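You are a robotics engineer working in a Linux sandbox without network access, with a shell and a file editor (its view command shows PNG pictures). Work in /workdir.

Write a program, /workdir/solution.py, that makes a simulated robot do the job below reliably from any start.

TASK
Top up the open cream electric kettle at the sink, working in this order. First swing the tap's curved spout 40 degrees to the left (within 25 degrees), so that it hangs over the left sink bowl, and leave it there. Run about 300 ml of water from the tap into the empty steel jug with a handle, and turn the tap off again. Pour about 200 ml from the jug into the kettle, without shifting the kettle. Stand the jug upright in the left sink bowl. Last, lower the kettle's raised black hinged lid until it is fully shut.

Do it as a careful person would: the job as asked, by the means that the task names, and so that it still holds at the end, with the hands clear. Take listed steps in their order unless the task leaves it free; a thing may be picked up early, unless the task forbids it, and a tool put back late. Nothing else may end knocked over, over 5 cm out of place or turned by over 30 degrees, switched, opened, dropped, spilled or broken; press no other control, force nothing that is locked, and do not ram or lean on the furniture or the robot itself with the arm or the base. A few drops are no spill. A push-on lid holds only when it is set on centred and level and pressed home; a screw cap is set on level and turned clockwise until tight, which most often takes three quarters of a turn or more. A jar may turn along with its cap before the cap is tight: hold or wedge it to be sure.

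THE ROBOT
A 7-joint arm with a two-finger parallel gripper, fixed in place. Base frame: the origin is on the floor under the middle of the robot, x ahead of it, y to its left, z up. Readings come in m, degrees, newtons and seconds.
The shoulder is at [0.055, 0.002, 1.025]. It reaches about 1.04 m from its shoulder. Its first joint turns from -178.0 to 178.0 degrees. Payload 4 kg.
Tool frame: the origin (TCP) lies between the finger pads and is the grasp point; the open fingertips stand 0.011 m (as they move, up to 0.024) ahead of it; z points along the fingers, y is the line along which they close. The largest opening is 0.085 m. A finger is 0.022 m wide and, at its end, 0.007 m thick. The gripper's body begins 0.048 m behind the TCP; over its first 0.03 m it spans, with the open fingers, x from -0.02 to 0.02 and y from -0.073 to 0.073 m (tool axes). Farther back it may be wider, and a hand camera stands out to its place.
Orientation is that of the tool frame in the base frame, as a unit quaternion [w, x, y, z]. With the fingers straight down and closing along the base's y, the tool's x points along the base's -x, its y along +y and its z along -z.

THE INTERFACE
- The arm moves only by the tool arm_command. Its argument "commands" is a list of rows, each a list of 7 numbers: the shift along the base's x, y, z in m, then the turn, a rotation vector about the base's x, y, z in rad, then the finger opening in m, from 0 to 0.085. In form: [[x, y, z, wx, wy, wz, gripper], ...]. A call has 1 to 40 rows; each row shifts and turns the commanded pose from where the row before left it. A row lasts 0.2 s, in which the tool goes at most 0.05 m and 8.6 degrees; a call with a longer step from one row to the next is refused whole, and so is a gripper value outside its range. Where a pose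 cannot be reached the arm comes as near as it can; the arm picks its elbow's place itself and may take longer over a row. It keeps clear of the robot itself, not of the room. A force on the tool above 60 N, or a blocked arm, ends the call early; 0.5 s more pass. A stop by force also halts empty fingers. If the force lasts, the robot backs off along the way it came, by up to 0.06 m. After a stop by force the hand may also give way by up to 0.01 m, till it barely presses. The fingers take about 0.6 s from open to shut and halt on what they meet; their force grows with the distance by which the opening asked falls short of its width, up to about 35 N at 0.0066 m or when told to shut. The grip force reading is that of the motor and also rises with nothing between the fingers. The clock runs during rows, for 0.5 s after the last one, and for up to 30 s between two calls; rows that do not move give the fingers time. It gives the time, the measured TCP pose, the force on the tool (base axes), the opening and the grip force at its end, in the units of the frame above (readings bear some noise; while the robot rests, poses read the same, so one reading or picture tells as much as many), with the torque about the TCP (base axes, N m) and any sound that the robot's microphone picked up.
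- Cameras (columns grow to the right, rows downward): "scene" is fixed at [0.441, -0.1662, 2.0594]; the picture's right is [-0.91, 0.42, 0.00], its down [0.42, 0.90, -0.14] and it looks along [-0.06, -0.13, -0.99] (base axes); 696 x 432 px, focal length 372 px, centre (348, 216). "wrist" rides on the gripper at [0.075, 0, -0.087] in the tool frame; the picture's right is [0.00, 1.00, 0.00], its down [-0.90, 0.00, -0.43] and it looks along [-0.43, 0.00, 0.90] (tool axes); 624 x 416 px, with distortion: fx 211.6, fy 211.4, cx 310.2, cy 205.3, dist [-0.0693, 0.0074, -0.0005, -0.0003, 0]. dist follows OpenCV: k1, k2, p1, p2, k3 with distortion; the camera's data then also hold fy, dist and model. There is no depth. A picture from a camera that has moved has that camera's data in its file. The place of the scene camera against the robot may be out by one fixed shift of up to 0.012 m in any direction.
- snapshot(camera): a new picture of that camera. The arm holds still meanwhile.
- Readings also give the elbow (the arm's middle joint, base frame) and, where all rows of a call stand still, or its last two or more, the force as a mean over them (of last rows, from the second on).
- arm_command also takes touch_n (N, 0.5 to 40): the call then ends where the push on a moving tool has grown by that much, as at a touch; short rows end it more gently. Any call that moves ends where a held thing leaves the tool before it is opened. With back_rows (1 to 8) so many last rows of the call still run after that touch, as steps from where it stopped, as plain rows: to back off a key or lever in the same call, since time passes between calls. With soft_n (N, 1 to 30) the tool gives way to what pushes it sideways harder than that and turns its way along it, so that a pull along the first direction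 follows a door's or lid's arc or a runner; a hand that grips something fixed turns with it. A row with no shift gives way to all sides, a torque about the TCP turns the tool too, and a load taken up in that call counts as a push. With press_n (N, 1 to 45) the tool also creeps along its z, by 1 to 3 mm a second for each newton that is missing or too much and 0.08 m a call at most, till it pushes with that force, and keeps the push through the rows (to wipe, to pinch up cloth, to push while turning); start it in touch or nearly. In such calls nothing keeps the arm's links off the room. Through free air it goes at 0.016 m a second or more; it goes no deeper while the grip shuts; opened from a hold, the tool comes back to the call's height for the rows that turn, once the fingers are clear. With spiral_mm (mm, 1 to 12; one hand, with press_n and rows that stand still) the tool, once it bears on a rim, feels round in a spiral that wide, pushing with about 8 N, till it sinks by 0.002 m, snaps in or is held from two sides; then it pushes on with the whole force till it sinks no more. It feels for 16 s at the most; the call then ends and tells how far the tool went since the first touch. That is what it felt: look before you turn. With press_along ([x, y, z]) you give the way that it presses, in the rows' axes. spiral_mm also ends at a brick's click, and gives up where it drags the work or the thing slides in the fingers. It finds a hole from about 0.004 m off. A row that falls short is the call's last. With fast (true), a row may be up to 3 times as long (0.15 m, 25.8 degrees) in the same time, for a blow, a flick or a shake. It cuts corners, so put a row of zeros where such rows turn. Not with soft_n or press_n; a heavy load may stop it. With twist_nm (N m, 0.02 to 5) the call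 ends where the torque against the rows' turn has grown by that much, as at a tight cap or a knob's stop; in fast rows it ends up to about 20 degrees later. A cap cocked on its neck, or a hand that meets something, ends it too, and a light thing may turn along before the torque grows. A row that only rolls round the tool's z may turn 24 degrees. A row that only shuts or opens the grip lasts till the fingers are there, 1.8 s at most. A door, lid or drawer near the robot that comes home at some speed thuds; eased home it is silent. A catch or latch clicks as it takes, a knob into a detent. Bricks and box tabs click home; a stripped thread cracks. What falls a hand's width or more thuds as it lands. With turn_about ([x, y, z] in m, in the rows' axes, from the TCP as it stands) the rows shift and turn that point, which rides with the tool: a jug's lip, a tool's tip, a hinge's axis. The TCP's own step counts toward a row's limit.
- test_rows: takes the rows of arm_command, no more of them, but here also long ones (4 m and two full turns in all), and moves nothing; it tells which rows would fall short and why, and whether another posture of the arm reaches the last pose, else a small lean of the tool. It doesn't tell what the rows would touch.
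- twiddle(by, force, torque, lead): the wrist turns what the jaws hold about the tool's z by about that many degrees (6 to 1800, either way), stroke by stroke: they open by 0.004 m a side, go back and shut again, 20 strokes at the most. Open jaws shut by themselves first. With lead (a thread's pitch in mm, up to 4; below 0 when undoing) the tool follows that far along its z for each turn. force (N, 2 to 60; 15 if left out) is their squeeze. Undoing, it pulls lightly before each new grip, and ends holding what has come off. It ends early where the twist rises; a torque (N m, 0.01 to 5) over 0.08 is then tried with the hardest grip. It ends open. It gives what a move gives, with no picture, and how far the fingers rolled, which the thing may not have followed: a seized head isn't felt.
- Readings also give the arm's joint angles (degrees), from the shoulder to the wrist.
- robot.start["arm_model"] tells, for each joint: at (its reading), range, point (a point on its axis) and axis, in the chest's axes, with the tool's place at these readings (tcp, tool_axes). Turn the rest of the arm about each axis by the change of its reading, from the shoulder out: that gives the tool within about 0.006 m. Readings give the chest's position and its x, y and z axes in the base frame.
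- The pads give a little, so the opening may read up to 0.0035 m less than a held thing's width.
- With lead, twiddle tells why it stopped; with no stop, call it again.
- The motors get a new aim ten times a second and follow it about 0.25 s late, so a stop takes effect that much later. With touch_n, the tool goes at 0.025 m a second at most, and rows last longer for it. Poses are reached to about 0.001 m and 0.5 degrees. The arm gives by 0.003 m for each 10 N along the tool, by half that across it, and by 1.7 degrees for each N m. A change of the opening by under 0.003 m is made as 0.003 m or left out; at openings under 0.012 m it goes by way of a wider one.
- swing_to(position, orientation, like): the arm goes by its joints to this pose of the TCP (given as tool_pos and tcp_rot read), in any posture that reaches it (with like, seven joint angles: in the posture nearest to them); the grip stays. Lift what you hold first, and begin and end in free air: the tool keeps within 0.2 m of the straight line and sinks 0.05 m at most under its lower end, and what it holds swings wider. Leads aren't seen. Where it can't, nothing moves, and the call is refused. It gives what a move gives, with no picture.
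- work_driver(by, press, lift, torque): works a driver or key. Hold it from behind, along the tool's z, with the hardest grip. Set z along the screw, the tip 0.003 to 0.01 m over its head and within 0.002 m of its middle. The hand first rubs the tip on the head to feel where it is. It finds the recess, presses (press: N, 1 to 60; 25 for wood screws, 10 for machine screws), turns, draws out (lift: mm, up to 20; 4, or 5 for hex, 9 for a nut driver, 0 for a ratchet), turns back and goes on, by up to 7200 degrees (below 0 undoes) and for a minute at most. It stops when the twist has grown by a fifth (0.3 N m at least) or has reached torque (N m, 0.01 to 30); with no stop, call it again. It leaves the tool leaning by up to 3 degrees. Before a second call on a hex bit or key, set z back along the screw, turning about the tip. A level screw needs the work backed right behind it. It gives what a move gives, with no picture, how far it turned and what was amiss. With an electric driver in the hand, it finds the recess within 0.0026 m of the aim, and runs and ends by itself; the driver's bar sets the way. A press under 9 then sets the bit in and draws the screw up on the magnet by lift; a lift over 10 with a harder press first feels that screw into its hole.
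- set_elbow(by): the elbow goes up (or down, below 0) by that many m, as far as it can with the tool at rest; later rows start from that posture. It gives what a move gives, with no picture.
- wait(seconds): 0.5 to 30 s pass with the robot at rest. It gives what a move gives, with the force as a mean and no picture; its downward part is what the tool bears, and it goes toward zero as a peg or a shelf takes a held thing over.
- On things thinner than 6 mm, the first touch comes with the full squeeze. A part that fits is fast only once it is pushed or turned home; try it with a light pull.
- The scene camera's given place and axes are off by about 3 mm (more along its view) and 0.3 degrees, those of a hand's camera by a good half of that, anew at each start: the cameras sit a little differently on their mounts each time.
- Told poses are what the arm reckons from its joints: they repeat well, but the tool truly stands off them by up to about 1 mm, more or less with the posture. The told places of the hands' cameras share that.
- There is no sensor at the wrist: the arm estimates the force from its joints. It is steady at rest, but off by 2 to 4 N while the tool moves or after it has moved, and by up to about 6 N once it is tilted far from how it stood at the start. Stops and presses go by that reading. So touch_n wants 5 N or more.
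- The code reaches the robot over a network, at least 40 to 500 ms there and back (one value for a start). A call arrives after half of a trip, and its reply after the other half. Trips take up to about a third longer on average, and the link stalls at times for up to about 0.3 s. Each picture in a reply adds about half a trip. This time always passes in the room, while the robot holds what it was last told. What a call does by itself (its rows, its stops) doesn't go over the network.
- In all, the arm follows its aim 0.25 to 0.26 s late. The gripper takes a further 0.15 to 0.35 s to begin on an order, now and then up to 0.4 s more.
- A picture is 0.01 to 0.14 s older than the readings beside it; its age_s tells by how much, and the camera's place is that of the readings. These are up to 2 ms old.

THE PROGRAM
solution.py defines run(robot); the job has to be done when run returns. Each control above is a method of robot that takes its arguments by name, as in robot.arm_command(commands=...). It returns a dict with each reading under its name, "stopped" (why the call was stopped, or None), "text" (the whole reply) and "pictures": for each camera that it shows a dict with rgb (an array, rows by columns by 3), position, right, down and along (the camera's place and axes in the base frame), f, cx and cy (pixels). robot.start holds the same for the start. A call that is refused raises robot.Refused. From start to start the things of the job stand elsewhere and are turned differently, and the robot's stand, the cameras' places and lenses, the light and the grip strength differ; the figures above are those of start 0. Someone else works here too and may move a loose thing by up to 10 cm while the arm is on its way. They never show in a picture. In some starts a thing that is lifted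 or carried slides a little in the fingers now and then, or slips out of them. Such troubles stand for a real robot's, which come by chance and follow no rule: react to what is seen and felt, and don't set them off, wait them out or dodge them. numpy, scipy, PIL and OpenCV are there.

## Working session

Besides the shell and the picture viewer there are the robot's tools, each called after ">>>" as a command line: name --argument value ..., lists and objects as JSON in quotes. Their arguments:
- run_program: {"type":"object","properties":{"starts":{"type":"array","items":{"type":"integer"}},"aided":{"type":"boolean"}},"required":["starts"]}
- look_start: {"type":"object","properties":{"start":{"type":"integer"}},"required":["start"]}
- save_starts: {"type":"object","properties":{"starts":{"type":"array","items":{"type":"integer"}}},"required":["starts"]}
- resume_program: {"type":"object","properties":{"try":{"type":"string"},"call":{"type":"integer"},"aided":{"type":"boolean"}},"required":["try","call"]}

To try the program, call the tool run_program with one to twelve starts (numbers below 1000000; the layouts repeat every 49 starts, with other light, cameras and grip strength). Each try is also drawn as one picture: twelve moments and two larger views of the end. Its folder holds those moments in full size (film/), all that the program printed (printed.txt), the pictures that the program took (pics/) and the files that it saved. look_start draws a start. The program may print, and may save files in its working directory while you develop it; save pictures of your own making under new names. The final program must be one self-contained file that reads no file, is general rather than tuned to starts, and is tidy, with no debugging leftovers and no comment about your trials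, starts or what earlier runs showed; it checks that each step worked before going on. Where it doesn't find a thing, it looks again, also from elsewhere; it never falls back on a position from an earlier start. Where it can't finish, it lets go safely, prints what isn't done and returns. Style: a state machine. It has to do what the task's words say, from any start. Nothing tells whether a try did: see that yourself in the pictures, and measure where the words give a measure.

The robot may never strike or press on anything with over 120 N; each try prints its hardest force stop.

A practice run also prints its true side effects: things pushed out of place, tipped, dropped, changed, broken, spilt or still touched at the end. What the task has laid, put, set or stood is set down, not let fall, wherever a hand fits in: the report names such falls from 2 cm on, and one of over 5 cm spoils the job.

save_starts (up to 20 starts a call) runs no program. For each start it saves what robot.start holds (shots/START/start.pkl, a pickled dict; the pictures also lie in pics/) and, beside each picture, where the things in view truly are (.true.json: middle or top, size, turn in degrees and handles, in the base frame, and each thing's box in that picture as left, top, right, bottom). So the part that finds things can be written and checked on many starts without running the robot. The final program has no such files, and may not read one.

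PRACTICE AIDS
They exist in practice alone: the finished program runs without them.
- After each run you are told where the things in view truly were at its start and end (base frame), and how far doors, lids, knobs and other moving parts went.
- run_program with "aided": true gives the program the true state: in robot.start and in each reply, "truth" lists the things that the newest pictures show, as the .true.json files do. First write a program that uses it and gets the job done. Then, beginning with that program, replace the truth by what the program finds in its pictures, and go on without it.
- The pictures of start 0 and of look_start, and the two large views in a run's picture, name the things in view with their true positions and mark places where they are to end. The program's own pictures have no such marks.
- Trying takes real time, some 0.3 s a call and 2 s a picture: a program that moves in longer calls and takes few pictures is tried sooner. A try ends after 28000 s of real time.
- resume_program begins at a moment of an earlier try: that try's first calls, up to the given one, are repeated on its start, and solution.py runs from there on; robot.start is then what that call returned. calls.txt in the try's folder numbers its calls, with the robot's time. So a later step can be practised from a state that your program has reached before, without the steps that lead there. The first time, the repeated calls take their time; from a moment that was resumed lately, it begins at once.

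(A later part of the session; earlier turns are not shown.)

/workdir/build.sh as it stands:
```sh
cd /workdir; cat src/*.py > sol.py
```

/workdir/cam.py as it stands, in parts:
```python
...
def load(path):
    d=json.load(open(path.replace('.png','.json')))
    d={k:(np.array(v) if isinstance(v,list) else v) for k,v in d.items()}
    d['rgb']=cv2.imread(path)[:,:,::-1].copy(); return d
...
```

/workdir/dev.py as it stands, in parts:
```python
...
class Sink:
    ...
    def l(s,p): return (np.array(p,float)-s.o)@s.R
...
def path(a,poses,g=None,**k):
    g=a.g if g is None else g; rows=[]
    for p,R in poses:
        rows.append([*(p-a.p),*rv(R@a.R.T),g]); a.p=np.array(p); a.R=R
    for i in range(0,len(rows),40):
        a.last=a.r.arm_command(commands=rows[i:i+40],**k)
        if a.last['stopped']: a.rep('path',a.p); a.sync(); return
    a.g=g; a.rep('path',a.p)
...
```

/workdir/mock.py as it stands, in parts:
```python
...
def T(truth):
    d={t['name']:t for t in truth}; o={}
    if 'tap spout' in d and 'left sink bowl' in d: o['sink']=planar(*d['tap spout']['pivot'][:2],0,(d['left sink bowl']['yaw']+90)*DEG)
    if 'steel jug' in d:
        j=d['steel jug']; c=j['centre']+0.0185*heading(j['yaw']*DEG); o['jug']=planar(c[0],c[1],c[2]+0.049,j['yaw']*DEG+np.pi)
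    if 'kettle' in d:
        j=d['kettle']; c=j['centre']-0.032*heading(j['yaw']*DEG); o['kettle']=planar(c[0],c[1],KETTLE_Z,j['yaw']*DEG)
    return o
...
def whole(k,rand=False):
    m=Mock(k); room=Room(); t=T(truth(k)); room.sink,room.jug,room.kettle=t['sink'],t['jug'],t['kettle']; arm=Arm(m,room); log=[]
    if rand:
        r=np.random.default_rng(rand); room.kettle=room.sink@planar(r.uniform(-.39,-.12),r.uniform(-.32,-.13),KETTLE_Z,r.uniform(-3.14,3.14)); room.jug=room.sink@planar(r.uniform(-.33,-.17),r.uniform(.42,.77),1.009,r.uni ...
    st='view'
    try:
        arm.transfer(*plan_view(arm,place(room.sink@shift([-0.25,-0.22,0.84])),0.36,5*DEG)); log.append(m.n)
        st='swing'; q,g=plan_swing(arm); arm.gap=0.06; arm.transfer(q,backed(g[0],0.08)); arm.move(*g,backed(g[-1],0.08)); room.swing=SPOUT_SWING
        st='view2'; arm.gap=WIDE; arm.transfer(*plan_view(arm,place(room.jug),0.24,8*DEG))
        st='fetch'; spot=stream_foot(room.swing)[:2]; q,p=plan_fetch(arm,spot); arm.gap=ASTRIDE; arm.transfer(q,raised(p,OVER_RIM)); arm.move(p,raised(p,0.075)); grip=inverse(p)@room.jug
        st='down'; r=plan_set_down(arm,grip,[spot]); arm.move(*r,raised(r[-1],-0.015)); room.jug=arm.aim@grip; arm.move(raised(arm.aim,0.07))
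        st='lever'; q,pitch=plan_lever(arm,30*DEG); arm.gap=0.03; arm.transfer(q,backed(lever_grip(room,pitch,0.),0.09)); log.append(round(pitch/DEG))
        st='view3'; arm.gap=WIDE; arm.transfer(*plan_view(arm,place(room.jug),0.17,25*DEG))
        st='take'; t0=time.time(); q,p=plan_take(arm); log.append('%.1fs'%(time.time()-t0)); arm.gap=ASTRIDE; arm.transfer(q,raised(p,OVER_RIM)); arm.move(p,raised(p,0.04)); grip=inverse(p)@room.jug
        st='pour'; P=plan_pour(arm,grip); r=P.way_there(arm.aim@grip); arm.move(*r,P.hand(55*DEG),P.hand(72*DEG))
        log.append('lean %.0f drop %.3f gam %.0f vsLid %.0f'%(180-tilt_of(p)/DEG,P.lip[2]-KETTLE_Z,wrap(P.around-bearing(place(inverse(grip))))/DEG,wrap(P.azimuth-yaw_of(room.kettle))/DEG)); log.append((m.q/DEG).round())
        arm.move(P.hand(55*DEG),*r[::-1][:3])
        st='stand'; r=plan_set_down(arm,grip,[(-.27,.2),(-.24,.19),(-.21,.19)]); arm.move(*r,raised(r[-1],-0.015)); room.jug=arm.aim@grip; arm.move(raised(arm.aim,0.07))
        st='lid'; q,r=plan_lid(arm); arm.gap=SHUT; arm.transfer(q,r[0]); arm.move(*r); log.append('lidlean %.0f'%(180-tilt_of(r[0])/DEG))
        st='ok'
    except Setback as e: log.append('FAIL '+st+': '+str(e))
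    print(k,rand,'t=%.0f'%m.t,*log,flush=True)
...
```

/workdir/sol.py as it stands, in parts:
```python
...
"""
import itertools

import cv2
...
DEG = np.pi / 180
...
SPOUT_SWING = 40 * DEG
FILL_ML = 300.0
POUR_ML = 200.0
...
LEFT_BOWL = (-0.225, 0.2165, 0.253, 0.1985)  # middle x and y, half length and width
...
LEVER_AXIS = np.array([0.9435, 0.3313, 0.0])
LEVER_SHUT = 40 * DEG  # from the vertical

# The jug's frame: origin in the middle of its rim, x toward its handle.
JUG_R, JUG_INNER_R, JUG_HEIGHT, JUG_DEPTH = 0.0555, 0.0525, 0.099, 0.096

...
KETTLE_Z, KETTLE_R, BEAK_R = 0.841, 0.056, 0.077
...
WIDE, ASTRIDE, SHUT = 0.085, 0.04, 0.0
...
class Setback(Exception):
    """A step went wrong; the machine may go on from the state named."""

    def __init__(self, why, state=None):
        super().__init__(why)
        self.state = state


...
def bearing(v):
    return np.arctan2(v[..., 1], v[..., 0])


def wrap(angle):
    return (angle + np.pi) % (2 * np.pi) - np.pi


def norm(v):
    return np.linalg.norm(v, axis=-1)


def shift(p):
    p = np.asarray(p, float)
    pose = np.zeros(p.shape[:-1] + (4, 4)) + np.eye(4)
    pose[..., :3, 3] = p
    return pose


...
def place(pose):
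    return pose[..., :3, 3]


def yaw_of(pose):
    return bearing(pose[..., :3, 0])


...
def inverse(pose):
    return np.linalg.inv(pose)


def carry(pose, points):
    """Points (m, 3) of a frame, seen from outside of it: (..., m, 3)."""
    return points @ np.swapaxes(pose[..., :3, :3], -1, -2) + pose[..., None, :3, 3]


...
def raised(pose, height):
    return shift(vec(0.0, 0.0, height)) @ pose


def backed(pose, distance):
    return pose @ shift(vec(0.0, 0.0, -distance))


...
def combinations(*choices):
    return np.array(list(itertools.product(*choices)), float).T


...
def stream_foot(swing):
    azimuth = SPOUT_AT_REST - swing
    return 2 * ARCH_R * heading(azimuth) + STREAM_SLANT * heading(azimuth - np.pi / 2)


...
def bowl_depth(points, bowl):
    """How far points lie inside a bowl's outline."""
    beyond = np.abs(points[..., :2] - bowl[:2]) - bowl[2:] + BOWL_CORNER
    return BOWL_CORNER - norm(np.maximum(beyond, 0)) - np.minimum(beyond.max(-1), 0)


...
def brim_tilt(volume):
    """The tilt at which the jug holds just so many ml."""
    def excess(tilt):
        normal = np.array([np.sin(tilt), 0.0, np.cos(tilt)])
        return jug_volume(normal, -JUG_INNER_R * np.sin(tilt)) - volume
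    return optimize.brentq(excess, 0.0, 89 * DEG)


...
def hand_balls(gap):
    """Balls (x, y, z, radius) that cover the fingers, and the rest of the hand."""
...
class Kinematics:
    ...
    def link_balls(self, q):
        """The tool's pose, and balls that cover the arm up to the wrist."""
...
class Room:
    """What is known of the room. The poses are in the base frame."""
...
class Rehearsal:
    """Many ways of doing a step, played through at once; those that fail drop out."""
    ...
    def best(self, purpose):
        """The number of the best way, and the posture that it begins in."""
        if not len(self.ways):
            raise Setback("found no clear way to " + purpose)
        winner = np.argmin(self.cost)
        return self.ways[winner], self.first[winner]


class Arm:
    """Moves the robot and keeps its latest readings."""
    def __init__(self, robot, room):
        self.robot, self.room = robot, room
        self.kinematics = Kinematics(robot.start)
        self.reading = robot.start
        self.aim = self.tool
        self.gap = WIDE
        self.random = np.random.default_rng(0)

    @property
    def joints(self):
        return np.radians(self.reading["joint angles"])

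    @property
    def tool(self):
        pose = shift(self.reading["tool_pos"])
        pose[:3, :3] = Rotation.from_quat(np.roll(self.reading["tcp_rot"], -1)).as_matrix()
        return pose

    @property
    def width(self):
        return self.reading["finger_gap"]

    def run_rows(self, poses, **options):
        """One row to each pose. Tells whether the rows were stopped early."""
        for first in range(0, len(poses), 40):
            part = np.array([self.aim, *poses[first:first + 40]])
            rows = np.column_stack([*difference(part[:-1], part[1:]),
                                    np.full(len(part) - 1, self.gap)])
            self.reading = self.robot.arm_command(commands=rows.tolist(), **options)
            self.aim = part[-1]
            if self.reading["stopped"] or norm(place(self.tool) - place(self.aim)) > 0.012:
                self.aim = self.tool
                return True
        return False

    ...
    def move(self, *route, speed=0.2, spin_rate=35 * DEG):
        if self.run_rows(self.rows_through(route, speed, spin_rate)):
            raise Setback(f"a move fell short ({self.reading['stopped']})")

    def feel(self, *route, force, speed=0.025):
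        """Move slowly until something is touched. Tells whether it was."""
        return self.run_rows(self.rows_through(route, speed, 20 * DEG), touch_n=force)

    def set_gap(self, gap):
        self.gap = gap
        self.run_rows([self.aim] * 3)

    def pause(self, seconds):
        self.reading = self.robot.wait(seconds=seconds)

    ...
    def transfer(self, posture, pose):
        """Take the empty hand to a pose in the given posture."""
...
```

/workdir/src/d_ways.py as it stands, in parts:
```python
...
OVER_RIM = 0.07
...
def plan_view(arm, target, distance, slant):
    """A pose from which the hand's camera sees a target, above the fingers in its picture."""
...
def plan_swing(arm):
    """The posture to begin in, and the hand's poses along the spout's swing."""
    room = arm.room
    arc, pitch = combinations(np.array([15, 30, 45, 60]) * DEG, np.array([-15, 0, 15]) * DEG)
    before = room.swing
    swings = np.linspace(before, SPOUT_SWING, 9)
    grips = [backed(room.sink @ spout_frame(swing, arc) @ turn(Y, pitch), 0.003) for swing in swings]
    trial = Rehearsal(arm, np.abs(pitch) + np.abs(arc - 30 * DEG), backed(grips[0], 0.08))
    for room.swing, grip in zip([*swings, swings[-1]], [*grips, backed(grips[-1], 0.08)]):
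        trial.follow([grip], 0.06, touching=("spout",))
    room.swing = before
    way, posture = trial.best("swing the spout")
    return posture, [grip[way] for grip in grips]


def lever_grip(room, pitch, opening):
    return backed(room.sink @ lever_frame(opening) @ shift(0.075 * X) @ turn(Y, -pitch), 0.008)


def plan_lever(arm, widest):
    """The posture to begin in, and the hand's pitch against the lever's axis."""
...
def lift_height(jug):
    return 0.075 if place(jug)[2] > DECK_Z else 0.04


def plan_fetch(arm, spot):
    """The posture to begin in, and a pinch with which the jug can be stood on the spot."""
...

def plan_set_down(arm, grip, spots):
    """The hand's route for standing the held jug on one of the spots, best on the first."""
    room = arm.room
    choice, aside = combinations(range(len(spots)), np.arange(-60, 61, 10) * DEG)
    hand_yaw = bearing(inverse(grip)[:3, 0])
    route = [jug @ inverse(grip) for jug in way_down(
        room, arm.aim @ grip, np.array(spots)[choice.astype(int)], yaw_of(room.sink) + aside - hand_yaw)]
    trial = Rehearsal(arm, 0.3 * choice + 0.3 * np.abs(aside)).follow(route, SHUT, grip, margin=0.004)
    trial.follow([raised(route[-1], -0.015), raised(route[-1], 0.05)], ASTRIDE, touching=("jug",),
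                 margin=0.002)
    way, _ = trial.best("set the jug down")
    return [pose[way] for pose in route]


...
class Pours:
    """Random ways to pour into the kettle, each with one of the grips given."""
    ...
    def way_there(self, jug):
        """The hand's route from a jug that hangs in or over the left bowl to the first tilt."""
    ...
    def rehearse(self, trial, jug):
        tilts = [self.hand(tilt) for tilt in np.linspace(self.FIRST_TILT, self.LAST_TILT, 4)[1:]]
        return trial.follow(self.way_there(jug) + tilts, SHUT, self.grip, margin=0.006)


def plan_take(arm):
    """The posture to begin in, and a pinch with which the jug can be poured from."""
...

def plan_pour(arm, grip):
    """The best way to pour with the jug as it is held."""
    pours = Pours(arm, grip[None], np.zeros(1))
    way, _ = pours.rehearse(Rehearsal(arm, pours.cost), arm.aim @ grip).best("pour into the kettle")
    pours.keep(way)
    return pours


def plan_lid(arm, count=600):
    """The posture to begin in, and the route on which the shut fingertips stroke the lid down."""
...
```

View /workdir/v/m.png

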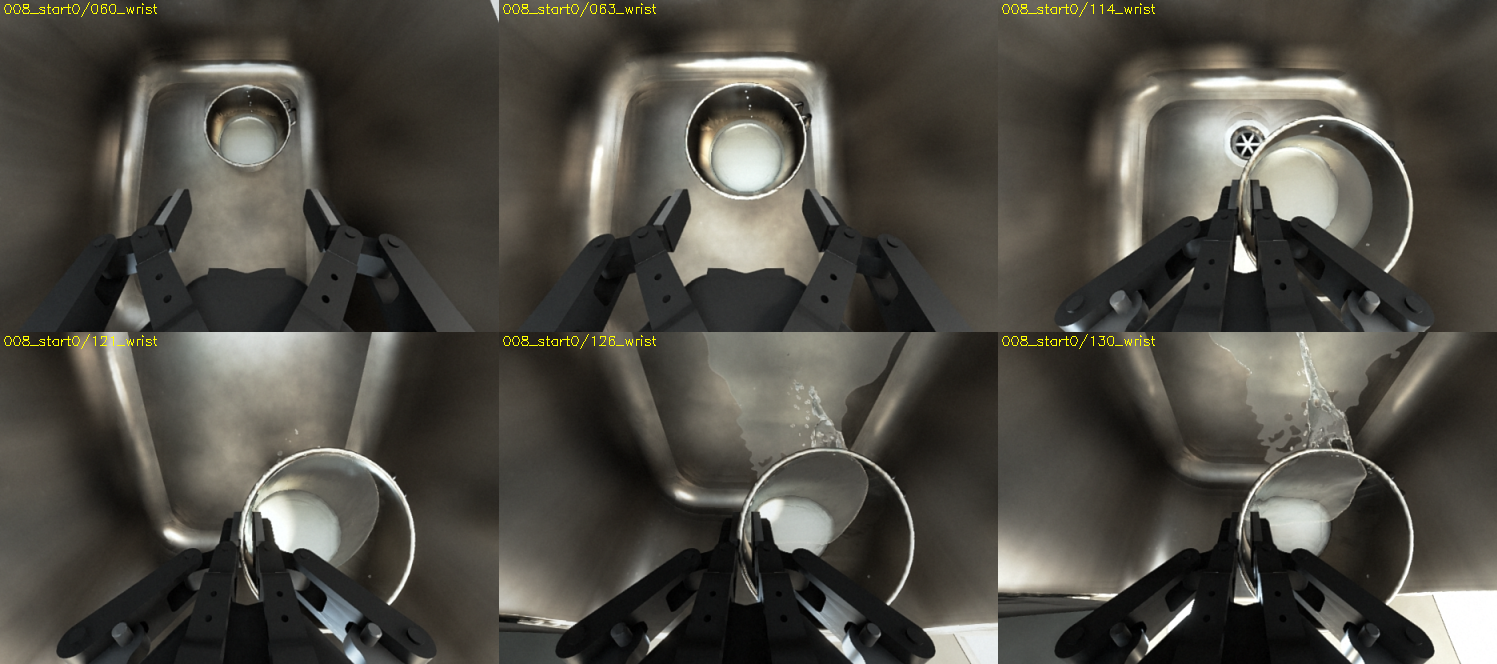

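```bash
cd /workdir && cat > src/b_see.py <<'E'
# ---------------------------------------------------------------- pictures

class View:
    """A picture, its camera, and the balls (x, y, z, radius) that stand in its way."""

    def __init__(self, picture, balls):
        self.rgb = np.asarray(picture["rgb"])
        self.position = np.array(picture["position"])
        self.axes = np.array([picture["right"], picture["down"], picture["along"]])
        self.focal = np.array([picture["f"], picture.get("fy", picture["f"])])
        self.centre = np.array([picture["cx"], picture["cy"]])
        self.distortion = picture.get("dist", np.zeros(5))
        self.light = np.log(self.rgb.astype(np.float32) + 12)
        self.grey = self.light.mean(-1)
        self.balls = balls[norm(balls[:, :3] - self.position) > balls[:, 3] + 0.012]

    def project(self, points):
        """The pixels of points; those far out of sight get pixels off the picture."""
        local = (points - self.position) @ self.axes.T
        flat = local[..., :2] / np.maximum(local[..., 2:], 1e-6)
        r2 = (flat ** 2).sum(-1, keepdims=True)
        k1, k2, p1, p2, k3 = self.distortion
        skew = np.array([p2, p1])
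        bent = flat * (1 + r2 * (k1 + r2 * (k2 + r2 * k3)) + 2 * (flat @ skew)[..., None]) + r2 * skew
        return np.where(r2 < 4.5, bent * self.focal + self.centre, -100.0)

    def shows(self, points):
        pixels = self.project(points)
        seen = ((pixels > 2) & (pixels < np.array(self.grey.shape[::-1]) - 3)).all(-1)
        rays = points - self.position
        lengths = norm(rays)
        for ball in self.balls:
            toward = ball[:3] - self.position
            along = rays @ toward / lengths
            seen &= (along < 0) | (along > lengths) | (toward @ toward - along ** 2 > ball[3] ** 2)
        return seen

    def read(self, image, points):
        pixels = np.moveaxis(self.project(points), -1, 0)
        return ndimage.map_coordinates(image, pixels[::-1], order=1, mode="nearest")


E
cat > src/e_job.py <<'E'
# ---------------------------------------------------------------- the job

class State(enum.Enum):
    SURVEY = "find the sink"
    SWING_SPOUT = "swing the spout"
    CHECK_JUG = "look at the jug"
    FETCH_JUG = "pick up the jug"
    PLACE_JUG = "stand the jug in the left bowl"
    RUN_WATER = "run the water"
    TAKE_JUG = "take the full jug"
    POUR = "pour into the kettle"
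    SHUT_LID = "shut the lid"
    DONE = "done"


class Job:
    """Each state is a method that does its step, checks it and returns the next state."""

    SETBACKS_PER_STATE = 4
    JUG_SPOTS = [(-0.27, 0.21), (-0.24, 0.20), (-0.21, 0.19), (-0.28, 0.17)]

    def __init__(self, robot):
        self.robot = robot
        self.room = Room()
        self.arm = Arm(robot, self.room)
        self.eyes = Eyes(robot, self.arm)
        self.in_jug = 0.0
        self.poured = 0.0
        self.flow = TAP_FLOW
        self.dose = None
        self.filled = False

    def run(self):
        state, setbacks = State.SURVEY, collections.Counter()
        while state is not State.DONE:
            try:
                state = getattr(self, state.name.lower())()
            except (Setback, self.robot.Refused) as trouble:
                print(f"Trying to {state.value}: {trouble}.")
                setbacks[state] += 1
                if setbacks[state] > self.SETBACKS_PER_STATE:
                    break
                state = self.recover(state)
        self.withdraw()
        self.report()

    @property
    def poured_enough(self):
        return self.poured > POUR_ML - 15

    def survey(self):
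        eyes, room = self.eyes, self.room
        room.sink = eyes.sink_from_above()
        views = [self.look_at(place(room.sink @ shift([-0.24, y, 0.86])), 0.36, 5 * DEG)
                 for y in (0.2, -0.2)]
        room.sink = eyes.sink_from_near(views)
        room.kettle = eyes.kettle(views[-1:])
        room.jug = eyes.jug_from_above()
        return State.SWING_SPOUT

    def look_at(self, target, distance, slant):
        self.arm.set_gap(WIDE)
        self.arm.transfer(*plan_view(self.arm, target, distance, slant))
        return self.eyes.view("wrist")

    def swing_spout(self):
        arm = self.arm
        posture, grips = plan_swing(arm)
        arm.set_gap(0.06)
        arm.transfer(posture, backed(grips[0], 0.08))
        if arm.feel(grips[0], force=10):
            raise Setback("the fingers met something beside the spout")
        arm.set_gap(0.015)
        arm.move(*grips[1:], speed=0.06)
        held = 0.019 < arm.width < 0.028
        arm.set_gap(0.06)
        arm.move(backed(arm.aim, 0.08), speed=0.1)
        if not held:
            raise Setback("the spout was not in the fingers")
        self.room.swing = SPOUT_SWING
        return State.CHECK_JUG

    def check_jug(self):
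        """Find the jug, gauge its water and choose what to do with it."""
        room, eyes = self.room, self.eyes
        views = [self.look_at(place(room.jug), 0.2, 20 * DEG)]
        room.jug = eyes.jug(views)
        spot = place(inverse(room.sink) @ room.jug)
        under_tap = norm(spot[:2] - stream_foot(room.swing)[:2]) < 0.018
        if self.dose is not None:
            expected = self.in_jug + self.flow * self.dose
            volume = eyes.water(views, room.jug, expected)
            print('dose', self.dose, 'expected', expected, 'volume', volume)
            if under_tap:
                self.flow = (volume - self.in_jug) / self.dose
            self.in_jug, self.dose = volume, None
            self.filled = volume > FILL_ML - 20
        if self.poured_enough:
            return State.SHUT_LID if bowl_depth(spot, LEFT_BOWL) > JUG_R else State.FETCH_JUG
        if self.filled:
            return State.TAKE_JUG
        return State.RUN_WATER if under_tap else State.FETCH_JUG

    def jug_spots(self):
        return self.JUG_SPOTS if self.filled else [stream_foot(self.room.swing)[:2]]

    def fetch_jug(self):
        self.pick_up(*plan_fetch(self.arm, self.jug_spots()[0]))
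        return State.PLACE_JUG

    def pick_up(self, posture, hand):
        arm, room = self.arm, self.room
        arm.set_gap(ASTRIDE)
        arm.transfer(posture, raised(hand, OVER_RIM))
        planned, room.jug = room.jug, self.eyes.jug([self.eyes.view("wrist")])
        moved = place(room.jug) - place(planned)
        if norm(moved) > 0.012:
            raise Setback("the jug has moved")
        hand = shift(moved) @ hand
        if arm.feel(raised(hand, OVER_RIM - 0.015), hand, force=8):
            raise Setback("the fingers met something on the way down")
        arm.set_gap(SHUT)
        if not arm.pinching:
            raise Setback("the jug's wall is not between the fingers")
        arm.grip = inverse(arm.tool) @ room.jug
        arm.move(raised(arm.aim, lift_height(room.jug)), speed=0.06)
        self.check_grip()

    def check_grip(self):
        if not self.arm.pinching:
            raise Setback("the jug has left the fingers")
        view = self.eyes.view("wrist")
        self.arm.grip = self.eyes.grip(view)
        return view

    def place_jug(self):
        arm = self.arm
        route = plan_set_down(arm, self.jug_spots())
        arm.move(*route[:-1], speed=0.12, spin_rate=25 * DEG)
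        self.check_grip()
        above = plan_set_down(arm, self.jug_spots())[-1]
        arm.move(above, speed=0.06)
        if not arm.feel(raised(above, -0.03), force=6, speed=0.015):
            raise Setback("the jug did not meet the bowl's floor")
        self.let_go()
        return State.CHECK_JUG

    def let_go(self):
        arm = self.arm
        self.room.jug, arm.grip = arm.tool @ arm.grip, None
        arm.set_gap(ASTRIDE)
        arm.move(raised(arm.aim, OVER_RIM), speed=0.08)

    def run_water(self):
        """Open the lever, hold it and shut it again, all in one call."""
        arm, room = self.arm, self.room
        wanted = min(FILL_ML - self.in_jug, 170.0) / self.flow
        opening, rows = dose_rows(wanted)
        posture, pitch = plan_lever(arm, opening)
        arm.set_gap(0.03)
        arm.transfer(posture, backed(lever_grip(room, pitch, 0.0), 0.09))
        if arm.feel(lever_grip(room, pitch, -2 * DEG), force=10):
            raise Setback("the fingers met something beside the lever")
        arm.set_gap(SHUT)
        print('lever', arm.width, arm.reading['force'])
        if not 0.005 < arm.width < 0.016:
            raise Setback("the lever is not between the fingers")
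        self.dose = wanted
        arm.run_rows([lever_grip(room, pitch, angle) for angle in rows])
        print('lever back', arm.reading['force'], arm.reading['stopped'])
        shut = arm.feel(lever_grip(room, pitch, -10 * DEG), force=6, speed=0.01)
        print('lever shut', shut, arm.reading['force'], place(inverse(lever_grip(room, pitch, 0.0)) @ arm.tool))
        arm.set_gap(0.03)
        arm.move(backed(arm.aim, 0.09), speed=0.1)
        return State.CHECK_JUG

    def find_kettle(self):
        room = self.room
        room.kettle = self.eyes.kettle([self.look_at(place(room.kettle), 0.3, 10 * DEG)])

    def take_jug(self):
        self.find_kettle()
        self.pick_up(*plan_take(self.arm))
        return State.POUR

    def pour(self):
        arm = self.arm
        way = plan_pour(arm)
        route = way.way_there(arm.aim @ arm.grip)
        print('pour: drop', way.lip[2] - KETTLE_Z, 'from fingers', wrap(way.around - bearing(place(inverse(arm.grip)))) / DEG,
              'vs lid', wrap(way.azimuth - yaw_of(self.room.kettle)) / DEG)
        arm.move(*route[:-3], speed=0.1, spin_rate=20 * DEG)
        self.check_grip(), self.eyes.view("scene")
        arm.move(route[-3], speed=0.1, spin_rate=20 * DEG)
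        self.check_grip(), self.eyes.view("scene")
        arm.move(route[-2], speed=0.08, spin_rate=15 * DEG)
        self.check_grip(), self.eyes.view("scene")
        way.grip = arm.grip
        arm.move(way.hand(way.FIRST_TILT), speed=0.05, spin_rate=8 * DEG)
        self.check_grip()
        way.grip = arm.grip
        last = brim_tilt(self.in_jug - (POUR_ML - self.poured))
        marks = np.linspace(way.FIRST_TILT, last, 5)
        for a, b in zip(marks, marks[1:]):
            arm.run_rows([way.hand(tilt) for tilt in np.linspace(a, b, 14)[1:]])
            self.eyes.view("wrist")
        arm.pause(2.0)
        self.eyes.view("wrist"), self.eyes.view("scene")
        arm.run_rows([way.hand(tilt) for tilt in np.linspace(last, way.FIRST_TILT, 14)[1:]])
        arm.pause(1.0)
        self.check_grip()
        self.poured, self.in_jug = POUR_ML, self.in_jug - POUR_ML
        arm.move(route[-2], route[-3], speed=0.1, spin_rate=20 * DEG)
        arm.pause(1.0)
        self.check_grip()
        return State.PLACE_JUG

    def shut_lid(self):
        arm, room = self.arm, self.room
        self.find_kettle()
        posture, route = plan_lid(arm)
        arm.set_gap(SHUT)
        arm.transfer(posture, route[0])
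        self.eyes.view("wrist")
        arm.move(route[1], speed=0.06)
        for k in range(2, len(route), 2):
            arm.move(*route[k:k + 2], speed=0.05)
            self.eyes.view("wrist")
            print('lid', k, arm.reading['force'])
        touched = arm.feel(raised(arm.aim, -0.035), force=7, speed=0.012)
        print('lid pressed', touched, arm.reading['force'], place(arm.tool)[2] - KETTLE_Z, arm.reading['text'][-200:])
        arm.move(raised(arm.aim, 0.1), speed=0.08)
        room.lid = 0.0
        self.look_at(place(room.kettle), 0.22, 35 * DEG)
        return State.DONE

    def recover(self, state):
        raise SystemExit

    def withdraw(self):
        pass

    def report(self):
        pass


def dose_rows(dose):
    """The lever's widest opening and its angle row by row, for a dose in rad s."""
    for opening in np.arange(8, 30, 0.25) * DEG:
        ramp = list(np.linspace(0, opening, 5)[1:])
        for hold in range(4, 27):
            rows = ramp + [opening] * hold + ramp[-2::-1] + [0.0, -3 * DEG, -3 * DEG]
            if 0.2 * np.maximum(np.array(rows) - LEVER_SLACK, 0).sum() >= dose:
                return opening, rows
    return opening, rows


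def run(robot):
    Job(robot).run()
E
python3 - <<'E'
s=open('/workdir/src/a_head.py').read()
s=s.replace("import itertools\n","import collections\nimport enum\nimport itertools\n")
s=s.replace('''LEVER_SHUT = 40 * DEG  # from the vertical
''','''LEVER_SHUT = 40 * DEG  # from the vertical
LEVER_SLACK = 2 * DEG  # no water comes up to this opening
TAP_FLOW = 2.4 / DEG  # a first guess, in ml a second for each rad of opening
''')
s=s.replace('''    """A step went wrong; the machine may go on from the state named."""

    def __init__(self, why, state=None):
        super().__init__(why)
        self.state = state
''','''    """A step did not work out."""
''')
open('/workdir/src/a_head.py','w').write(s)
s=open('/workdir/src/c_plan.py').read()
s=s.replace('''        self.gap = WIDE
''','''        self.gap = WIDE
        self.grip = None  # the held jug's pose in the tool frame
''')
s=s.replace('''    def run_rows(self''','''    @property
    def pinching(self):
        return self.gap == SHUT and 0.003 < self.width < 0.014

    def balls(self):
        """Balls (x, y, z, radius) that cover the arm and the hand as they stand."""
        _, centres, radii = self.kinematics.link_balls(self.joints)
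        hand = np.vstack(hand_balls(self.width))
        return np.column_stack([np.vstack([centres, carry(self.tool, hand[:, :3])]),
                                np.concatenate([radii, hand[:, 3]])])

    def run_rows(self''')
s=s.replace('''        self.gap = gap
        self.run_rows([self.aim] * 3)''','''        if gap != self.gap:
            self.gap = gap
            self.run_rows([self.aim] * 3)''')
open('/workdir/src/c_plan.py','w').write(s)
s=open('/workdir/src/d_ways.py').read()
s=s.replace('def plan_set_down(arm, grip, spots):','def plan_set_down(arm, spots):').replace('''    room = arm.room
    choice, aside = combinations(range''','''    room, grip = arm.room, arm.grip
    choice, aside = combinations(range''')
s=s.replace('''def plan_pour(arm, grip):
    """The best way to pour with the jug as it is held."""
    pours = Pours(arm, grip[None], np.zeros(1))
    way, _ = pours.rehearse(Rehearsal(arm, pours.cost), arm.aim @ grip).best("pour into the kettle")
''','''def plan_pour(arm):
    """The best way to pour with the jug as it is held."""
    pours = Pours(arm, arm.grip[None], np.zeros(1))
    trial = pours.rehearse(Rehearsal(arm, pours.cost), arm.aim @ arm.grip)
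    way, _ = trial.best("pour into the kettle")
''')
open('/workdir/src/d_ways.py','w').write(s)
s=open('/workdir/mock.py').read()
s=s.replace("grip=inverse(p)@room.jug","grip=arm.grip=inverse(p)@room.jug").replace("plan_set_down(arm,grip,","plan_set_down(arm,").replace("plan_pour(arm,grip)","plan_pour(arm)")
open('/workdir/mock.py','w').write(s)
E
sh build.sh
cat > aided.py <<'E'
import sys; sys.path.insert(0,'/workdir')
import pickle, numpy as np, sol
from sol import *
from mock import T
class TrueEyes:
    def __init__(s,robot,arm):
        s.robot,s.arm,s.room=robot,arm,arm.room; s.n=0; s.known={t['name']:t for t in robot.start.get('truth',[])}
    def view(s,cam):
        r=s.robot.snapshot(camera=cam); v=View(r['pictures'][cam],s.arm.balls()); s.known.update({t['name']:t for t in r['truth']})
        f=sys._getframe(1); names=[]
        while f and f.f_code.co_name!='run': names.append(f.f_code.co_name); f=f.f_back
        tag='.'.join(names[::-1]); s.n+=1
        pic={k:x for k,x in r['pictures'][cam].items()}
        pickle.dump(dict(pic=pic,balls=s.arm.balls(),tool=s.arm.tool,grip=s.arm.grip,truth=r['truth'],known=dict(s.known),tag=tag,cam=cam,sink=s.room.sink,jug=s.room.jug,kettle=s.room.kettle,time=s.arm.reading['time']),open('view_%02d.pkl'%s.n,'wb'))
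        d={t['name']:t for t in r['truth']}
        if names[-1]=='shut_lid': print('lid now',d.get('kettle lid',{}).get('now'))
        return v
    def t(s): return T(list(s.known.values()))
    def sink_from_above(s): return s.t()['sink']
    def sink_from_near(s,v): return s.t()['sink']
    def kettle(s,v): return s.t()['kettle']
    def jug_from_above(s): return s.t()['jug']
    def jug(s,v): return s.t()['jug']
    def grip(s,v): return s.arm.grip
    def water(s,v,jug,expected): return expected
sol.Eyes=TrueEyes
def run(robot): sol.run(robot)
E
cp aided.py solution.py
```

```text
(no output)
```

>>> run_program --starts '[1]' --aided true

```text
start 1: the program ran to its end; ended at 76 s after 34 calls; force stops 0; side effects: tap head is still touched; picture: runs/009_start1/film.png
truly, at the start (base frame, m): tap spout middle [0.425, -0.549, 1.193], turned to 0.0 degrees (shut 0.0, open 75.0); steel jug middle [0.718, 0.027, 0.96], turned -146.0 degrees; kettle middle [0.138, -0.66, 0.743], turned 99.0 degrees; left sink bowl top [0.438, -0.276, 0.645], turned -135.0 degrees; kettle lid middle [0.134, -0.639, 0.901], turned to 81.8 degrees (shut 0.0, open 82.0)
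truly, at the end (base frame, m): tap spout middle [0.481, -0.528, 1.193], turned to -37.3 degrees (shut 0.0, open 75.0); steel jug middle [0.526, -0.404, 0.695], turned 168.0 degrees; kettle middle [0.138, -0.66, 0.743], turned 99.0 degrees; left sink bowl top [0.438, -0.276, 0.645], turned -135.0 degrees; kettle lid middle [0.134, -0.639, 0.901], turned to 81.8 degrees (shut 0.0, open 82.0); spray head middle [0.479, -0.398, 1.056], turned to 6.8 degrees (shut 0.0, open 30.0); tap lever middle [0.44, -0.606, 0.967], turned to 0.0 degrees (shut 0.0, open 50.0); steel tongs middle [0.789, -0.32, 1.056], turned -130.0 degrees; washing-up liquid bottle middle [0.46, -0.724, 1.01], turned -129.0 degrees; teal tongs arm middle [0.793, -0.246, 1.048], turned to -3.0 degrees (shut -3.0, open 4.0); nylon ladle middle [0.836, -0.278, 0.992], turned -55.0 degrees; teal tongs middle [0.814, -0.25, 1.043], turned 158.0 degrees; tongs arm middle [0.82, -0.283, 1.064], turned to -0.0 degrees (shut 0.0, open 20.0); wooden spatula middle [0.833, -0.338, 1.102], turned -158.0 degrees; utensil pot middle [0.864, -0.261, 0.969], turned -136.0 degrees; jar scraper middle [0.858, -0.301, 1.033], turned -140.0 degrees
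truly, parts that move: tap spout turns from 0 (shut) to 75 (open) degrees: 0 at the start, -39.7 to 0.4 on the way, -37.3 at the end; kettle lid turns from 0 (shut) to 82 (open) degrees: 81.8 at the start, 81.8 to 81.8 on the way, 81.8 at the end; spray head turns from 0 (shut) to 30 (open) degrees: 10 at the start, 6.8 to 10 on the way, 6.8 at the end; teal tongs arm turns from -3 (shut) to 4 (open) degrees: -3 at the start, -3 to -3 on the way, -3 at the end; tongs arm turns from 0 (shut) to 20 (open) degrees: -0 at the start, -0 to -0 on the way, -0 at the end; tap lever turns from 0 (shut) to 50 (open) degrees: 0 at the start, 0 to 0 on the way, 0 at the end
Trying to look at the jug: a swing fell short (None).
```

View /workdir/runs/009_start1/film.png

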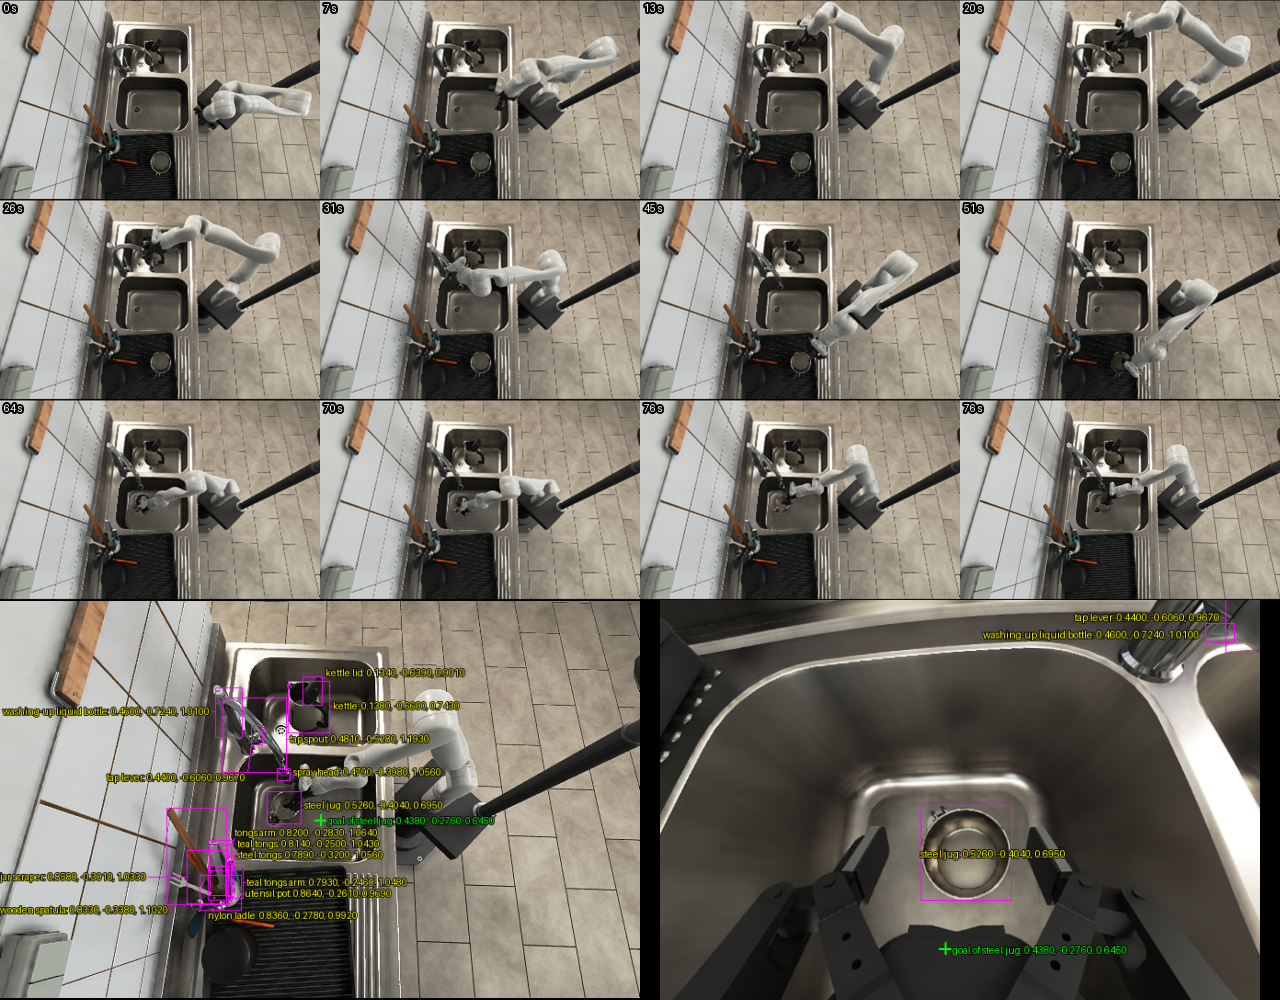

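```bash
cd /workdir && cat runs/009_start1/calls.txt | tr '\n' ';'; ls runs/009_start1 runs/009_start1/film
```

```text
1 3.9 s swing_to;2 7.2 s swing_to;3 9.5 s swing_to;4 9.8 s snapshot;5 11.2 s swing_to;6 13.4 s swing_to;7 13.5 s snapshot;8 16.0 s arm_command;9 18.1 s swing_to;10 20.3 s swing_to;11 21.4 s swing_to;12 25.8 s arm_command;13 27.9 s arm_command;14 31.3 s arm_command;15 33.1 s arm_command;16 35.1 s arm_command;17 36.8 s arm_command;18 40.8 s swing_to;19 40.9 s snapshot;20 45.0 s arm_command;21 46.8 s swing_to;22 46.9 s snapshot;23 51.0 s arm_command;24 52.9 s arm_command;25 55.3 s arm_command;26 55.4 s snapshot;27 63.9 s arm_command;28 64.0 s snapshot;29 65.8 s arm_command;30 68.3 s arm_command;31 69.9 s arm_command;32 72.7 s arm_command;33 74.3 s arm_command;34 76.2 s swing_to;runs/009_start1:
calls.txt
film
film.png
pics
printed.txt
solution.py
view_01.pkl
view_02.pkl
view_03.pkl
view_04.pkl
view_05.pkl
view_06.pkl

runs/009_start1/film:
00_0s.png
01_7s.png
02_13s.png
03_20s.png
04_26s.png
05_31s.png
06_45s.png
07_51s.png
08_64s.png
09_70s.png
10_76s.png
11_76s.png
```

```bash
cd /workdir && cat > logbot.py <<'E'
import pickle, numpy as np
class Log:
    """dev: wraps the robot and writes each call and its reply to log.txt / log.pkl"""
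    def __init__(s,r): s._r=r; s._n=0; s._f=open('log.txt','w'); s._p=open('log.pkl','wb'); s.start=r.start; s.Refused=r.Refused
    def __getattr__(s,name):
        f=getattr(s._r,name)
        def g(**k):
            s._n+=1
            try: r=f(**k)
            except s.Refused as e: print(s._n,name,'REFUSED',e,file=s._f,flush=True); raise
            a={x:(('%d rows gap %.3f'%(len(y),y[-1][-1])) if x=='commands' else (np.round(y,3).tolist() if isinstance(y,list) else y)) for x,y in k.items()}
            lines=[l for l in r['text'].split('\n') if not l.startswith(('chest','elbow','torque','joints allow','tcp_rot'))]
            print(s._n,name,a,' | '.join(lines)[:420],file=s._f,flush=True)
            pickle.dump((s._n,name,k,{x:y for x,y in r.items() if x!='pictures'}),s._p); s._p.flush()
            return r
        return g
def read(d):
    f=open(d+'/log.pkl','rb'); o=[]
    while True:
        try: o.append(pickle.load(f))
        except EOFError: return o
E
sed -i 's/^def run(robot): sol.run(robot)/from logbot import Log\ndef run(robot): sol.run(Log(robot))/' aided.py; cp aided.py solution.py
```

```text
(no output)
```

>>> run_program --starts '[1]' --aided true

```text
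start 1: the program ran to its end; ended at 85 s after 39 calls; force stops 1, the hardest at 67 N; side effects: none; picture: runs/010_start1/film.png
truly, at the start (base frame, m): tap spout middle [0.425, -0.549, 1.193], turned to 0.0 degrees (shut 0.0, open 75.0); steel jug middle [0.718, 0.027, 0.96], turned -146.0 degrees; kettle middle [0.138, -0.66, 0.743], turned 99.0 degrees; left sink bowl top [0.438, -0.276, 0.645], turned -135.0 degrees; kettle lid middle [0.134, -0.639, 0.901], turned to 81.8 degrees (shut 0.0, open 82.0)
truly, at the end (base frame, m): tap spout middle [0.494, -0.528, 1.193], turned to -45.4 degrees (shut 0.0, open 75.0); steel jug middle [0.525, -0.404, 0.695], turned 168.0 degrees; kettle middle [0.138, -0.66, 0.743], turned 99.0 degrees; left sink bowl top [0.438, -0.276, 0.645], turned -135.0 degrees; kettle lid middle [0.134, -0.639, 0.901], turned to 81.8 degrees (shut 0.0, open 82.0); tap lever middle [0.44, -0.606, 0.967], turned to 0.0 degrees (shut 0.0, open 50.0); spray head middle [0.496, -0.4, 1.059], turned to -30.0 degrees (shut 0.0, open 30.0); kettle switch middle [0.23, -0.62, 0.667], turned to 0.0 degrees (shut 0.0, open 14.0); washing-up liquid bottle middle [0.46, -0.724, 1.01], turned -129.0 degrees; bottle cap middle [0.46, -0.724, 1.13], turned -129.0 degrees; steel tongs middle [0.789, -0.32, 1.056], turned -130.0 degrees
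truly, parts that move: tap spout turns from 0 (shut) to 75 (open) degrees: 0 at the start, -45.4 to 0.3 on the way, -45.4 at the end; kettle lid turns from 0 (shut) to 82 (open) degrees: 81.8 at the start, 81.8 to 81.8 on the way, 81.8 at the end; spray head turns from 0 (shut) to 30 (open) degrees: 10 at the start, -30 to 10 on the way, -30 at the end; teal tongs arm turns from -3 (shut) to 4 (open) degrees: -3 at the start, -3 to -3 on the way, -3 at the end; tongs arm turns from 0 (shut) to 20 (open) degrees: -0 at the start, -0 to -0 on the way, -0 at the end; tap lever turns from 0 (shut) to 50 (open) degrees: 0 at the start, 0 to 0 on the way, 0 at the end; kettle switch turns from 0 (shut) to 14 (open) degrees: 0 at the start, 0 to 0 on the way, 0 at the end
Trying to run the water: a swing fell short (the force on the tool passed its limit at 67 N (the readings are from after the stop); the commanded pose is now the measured one).
```

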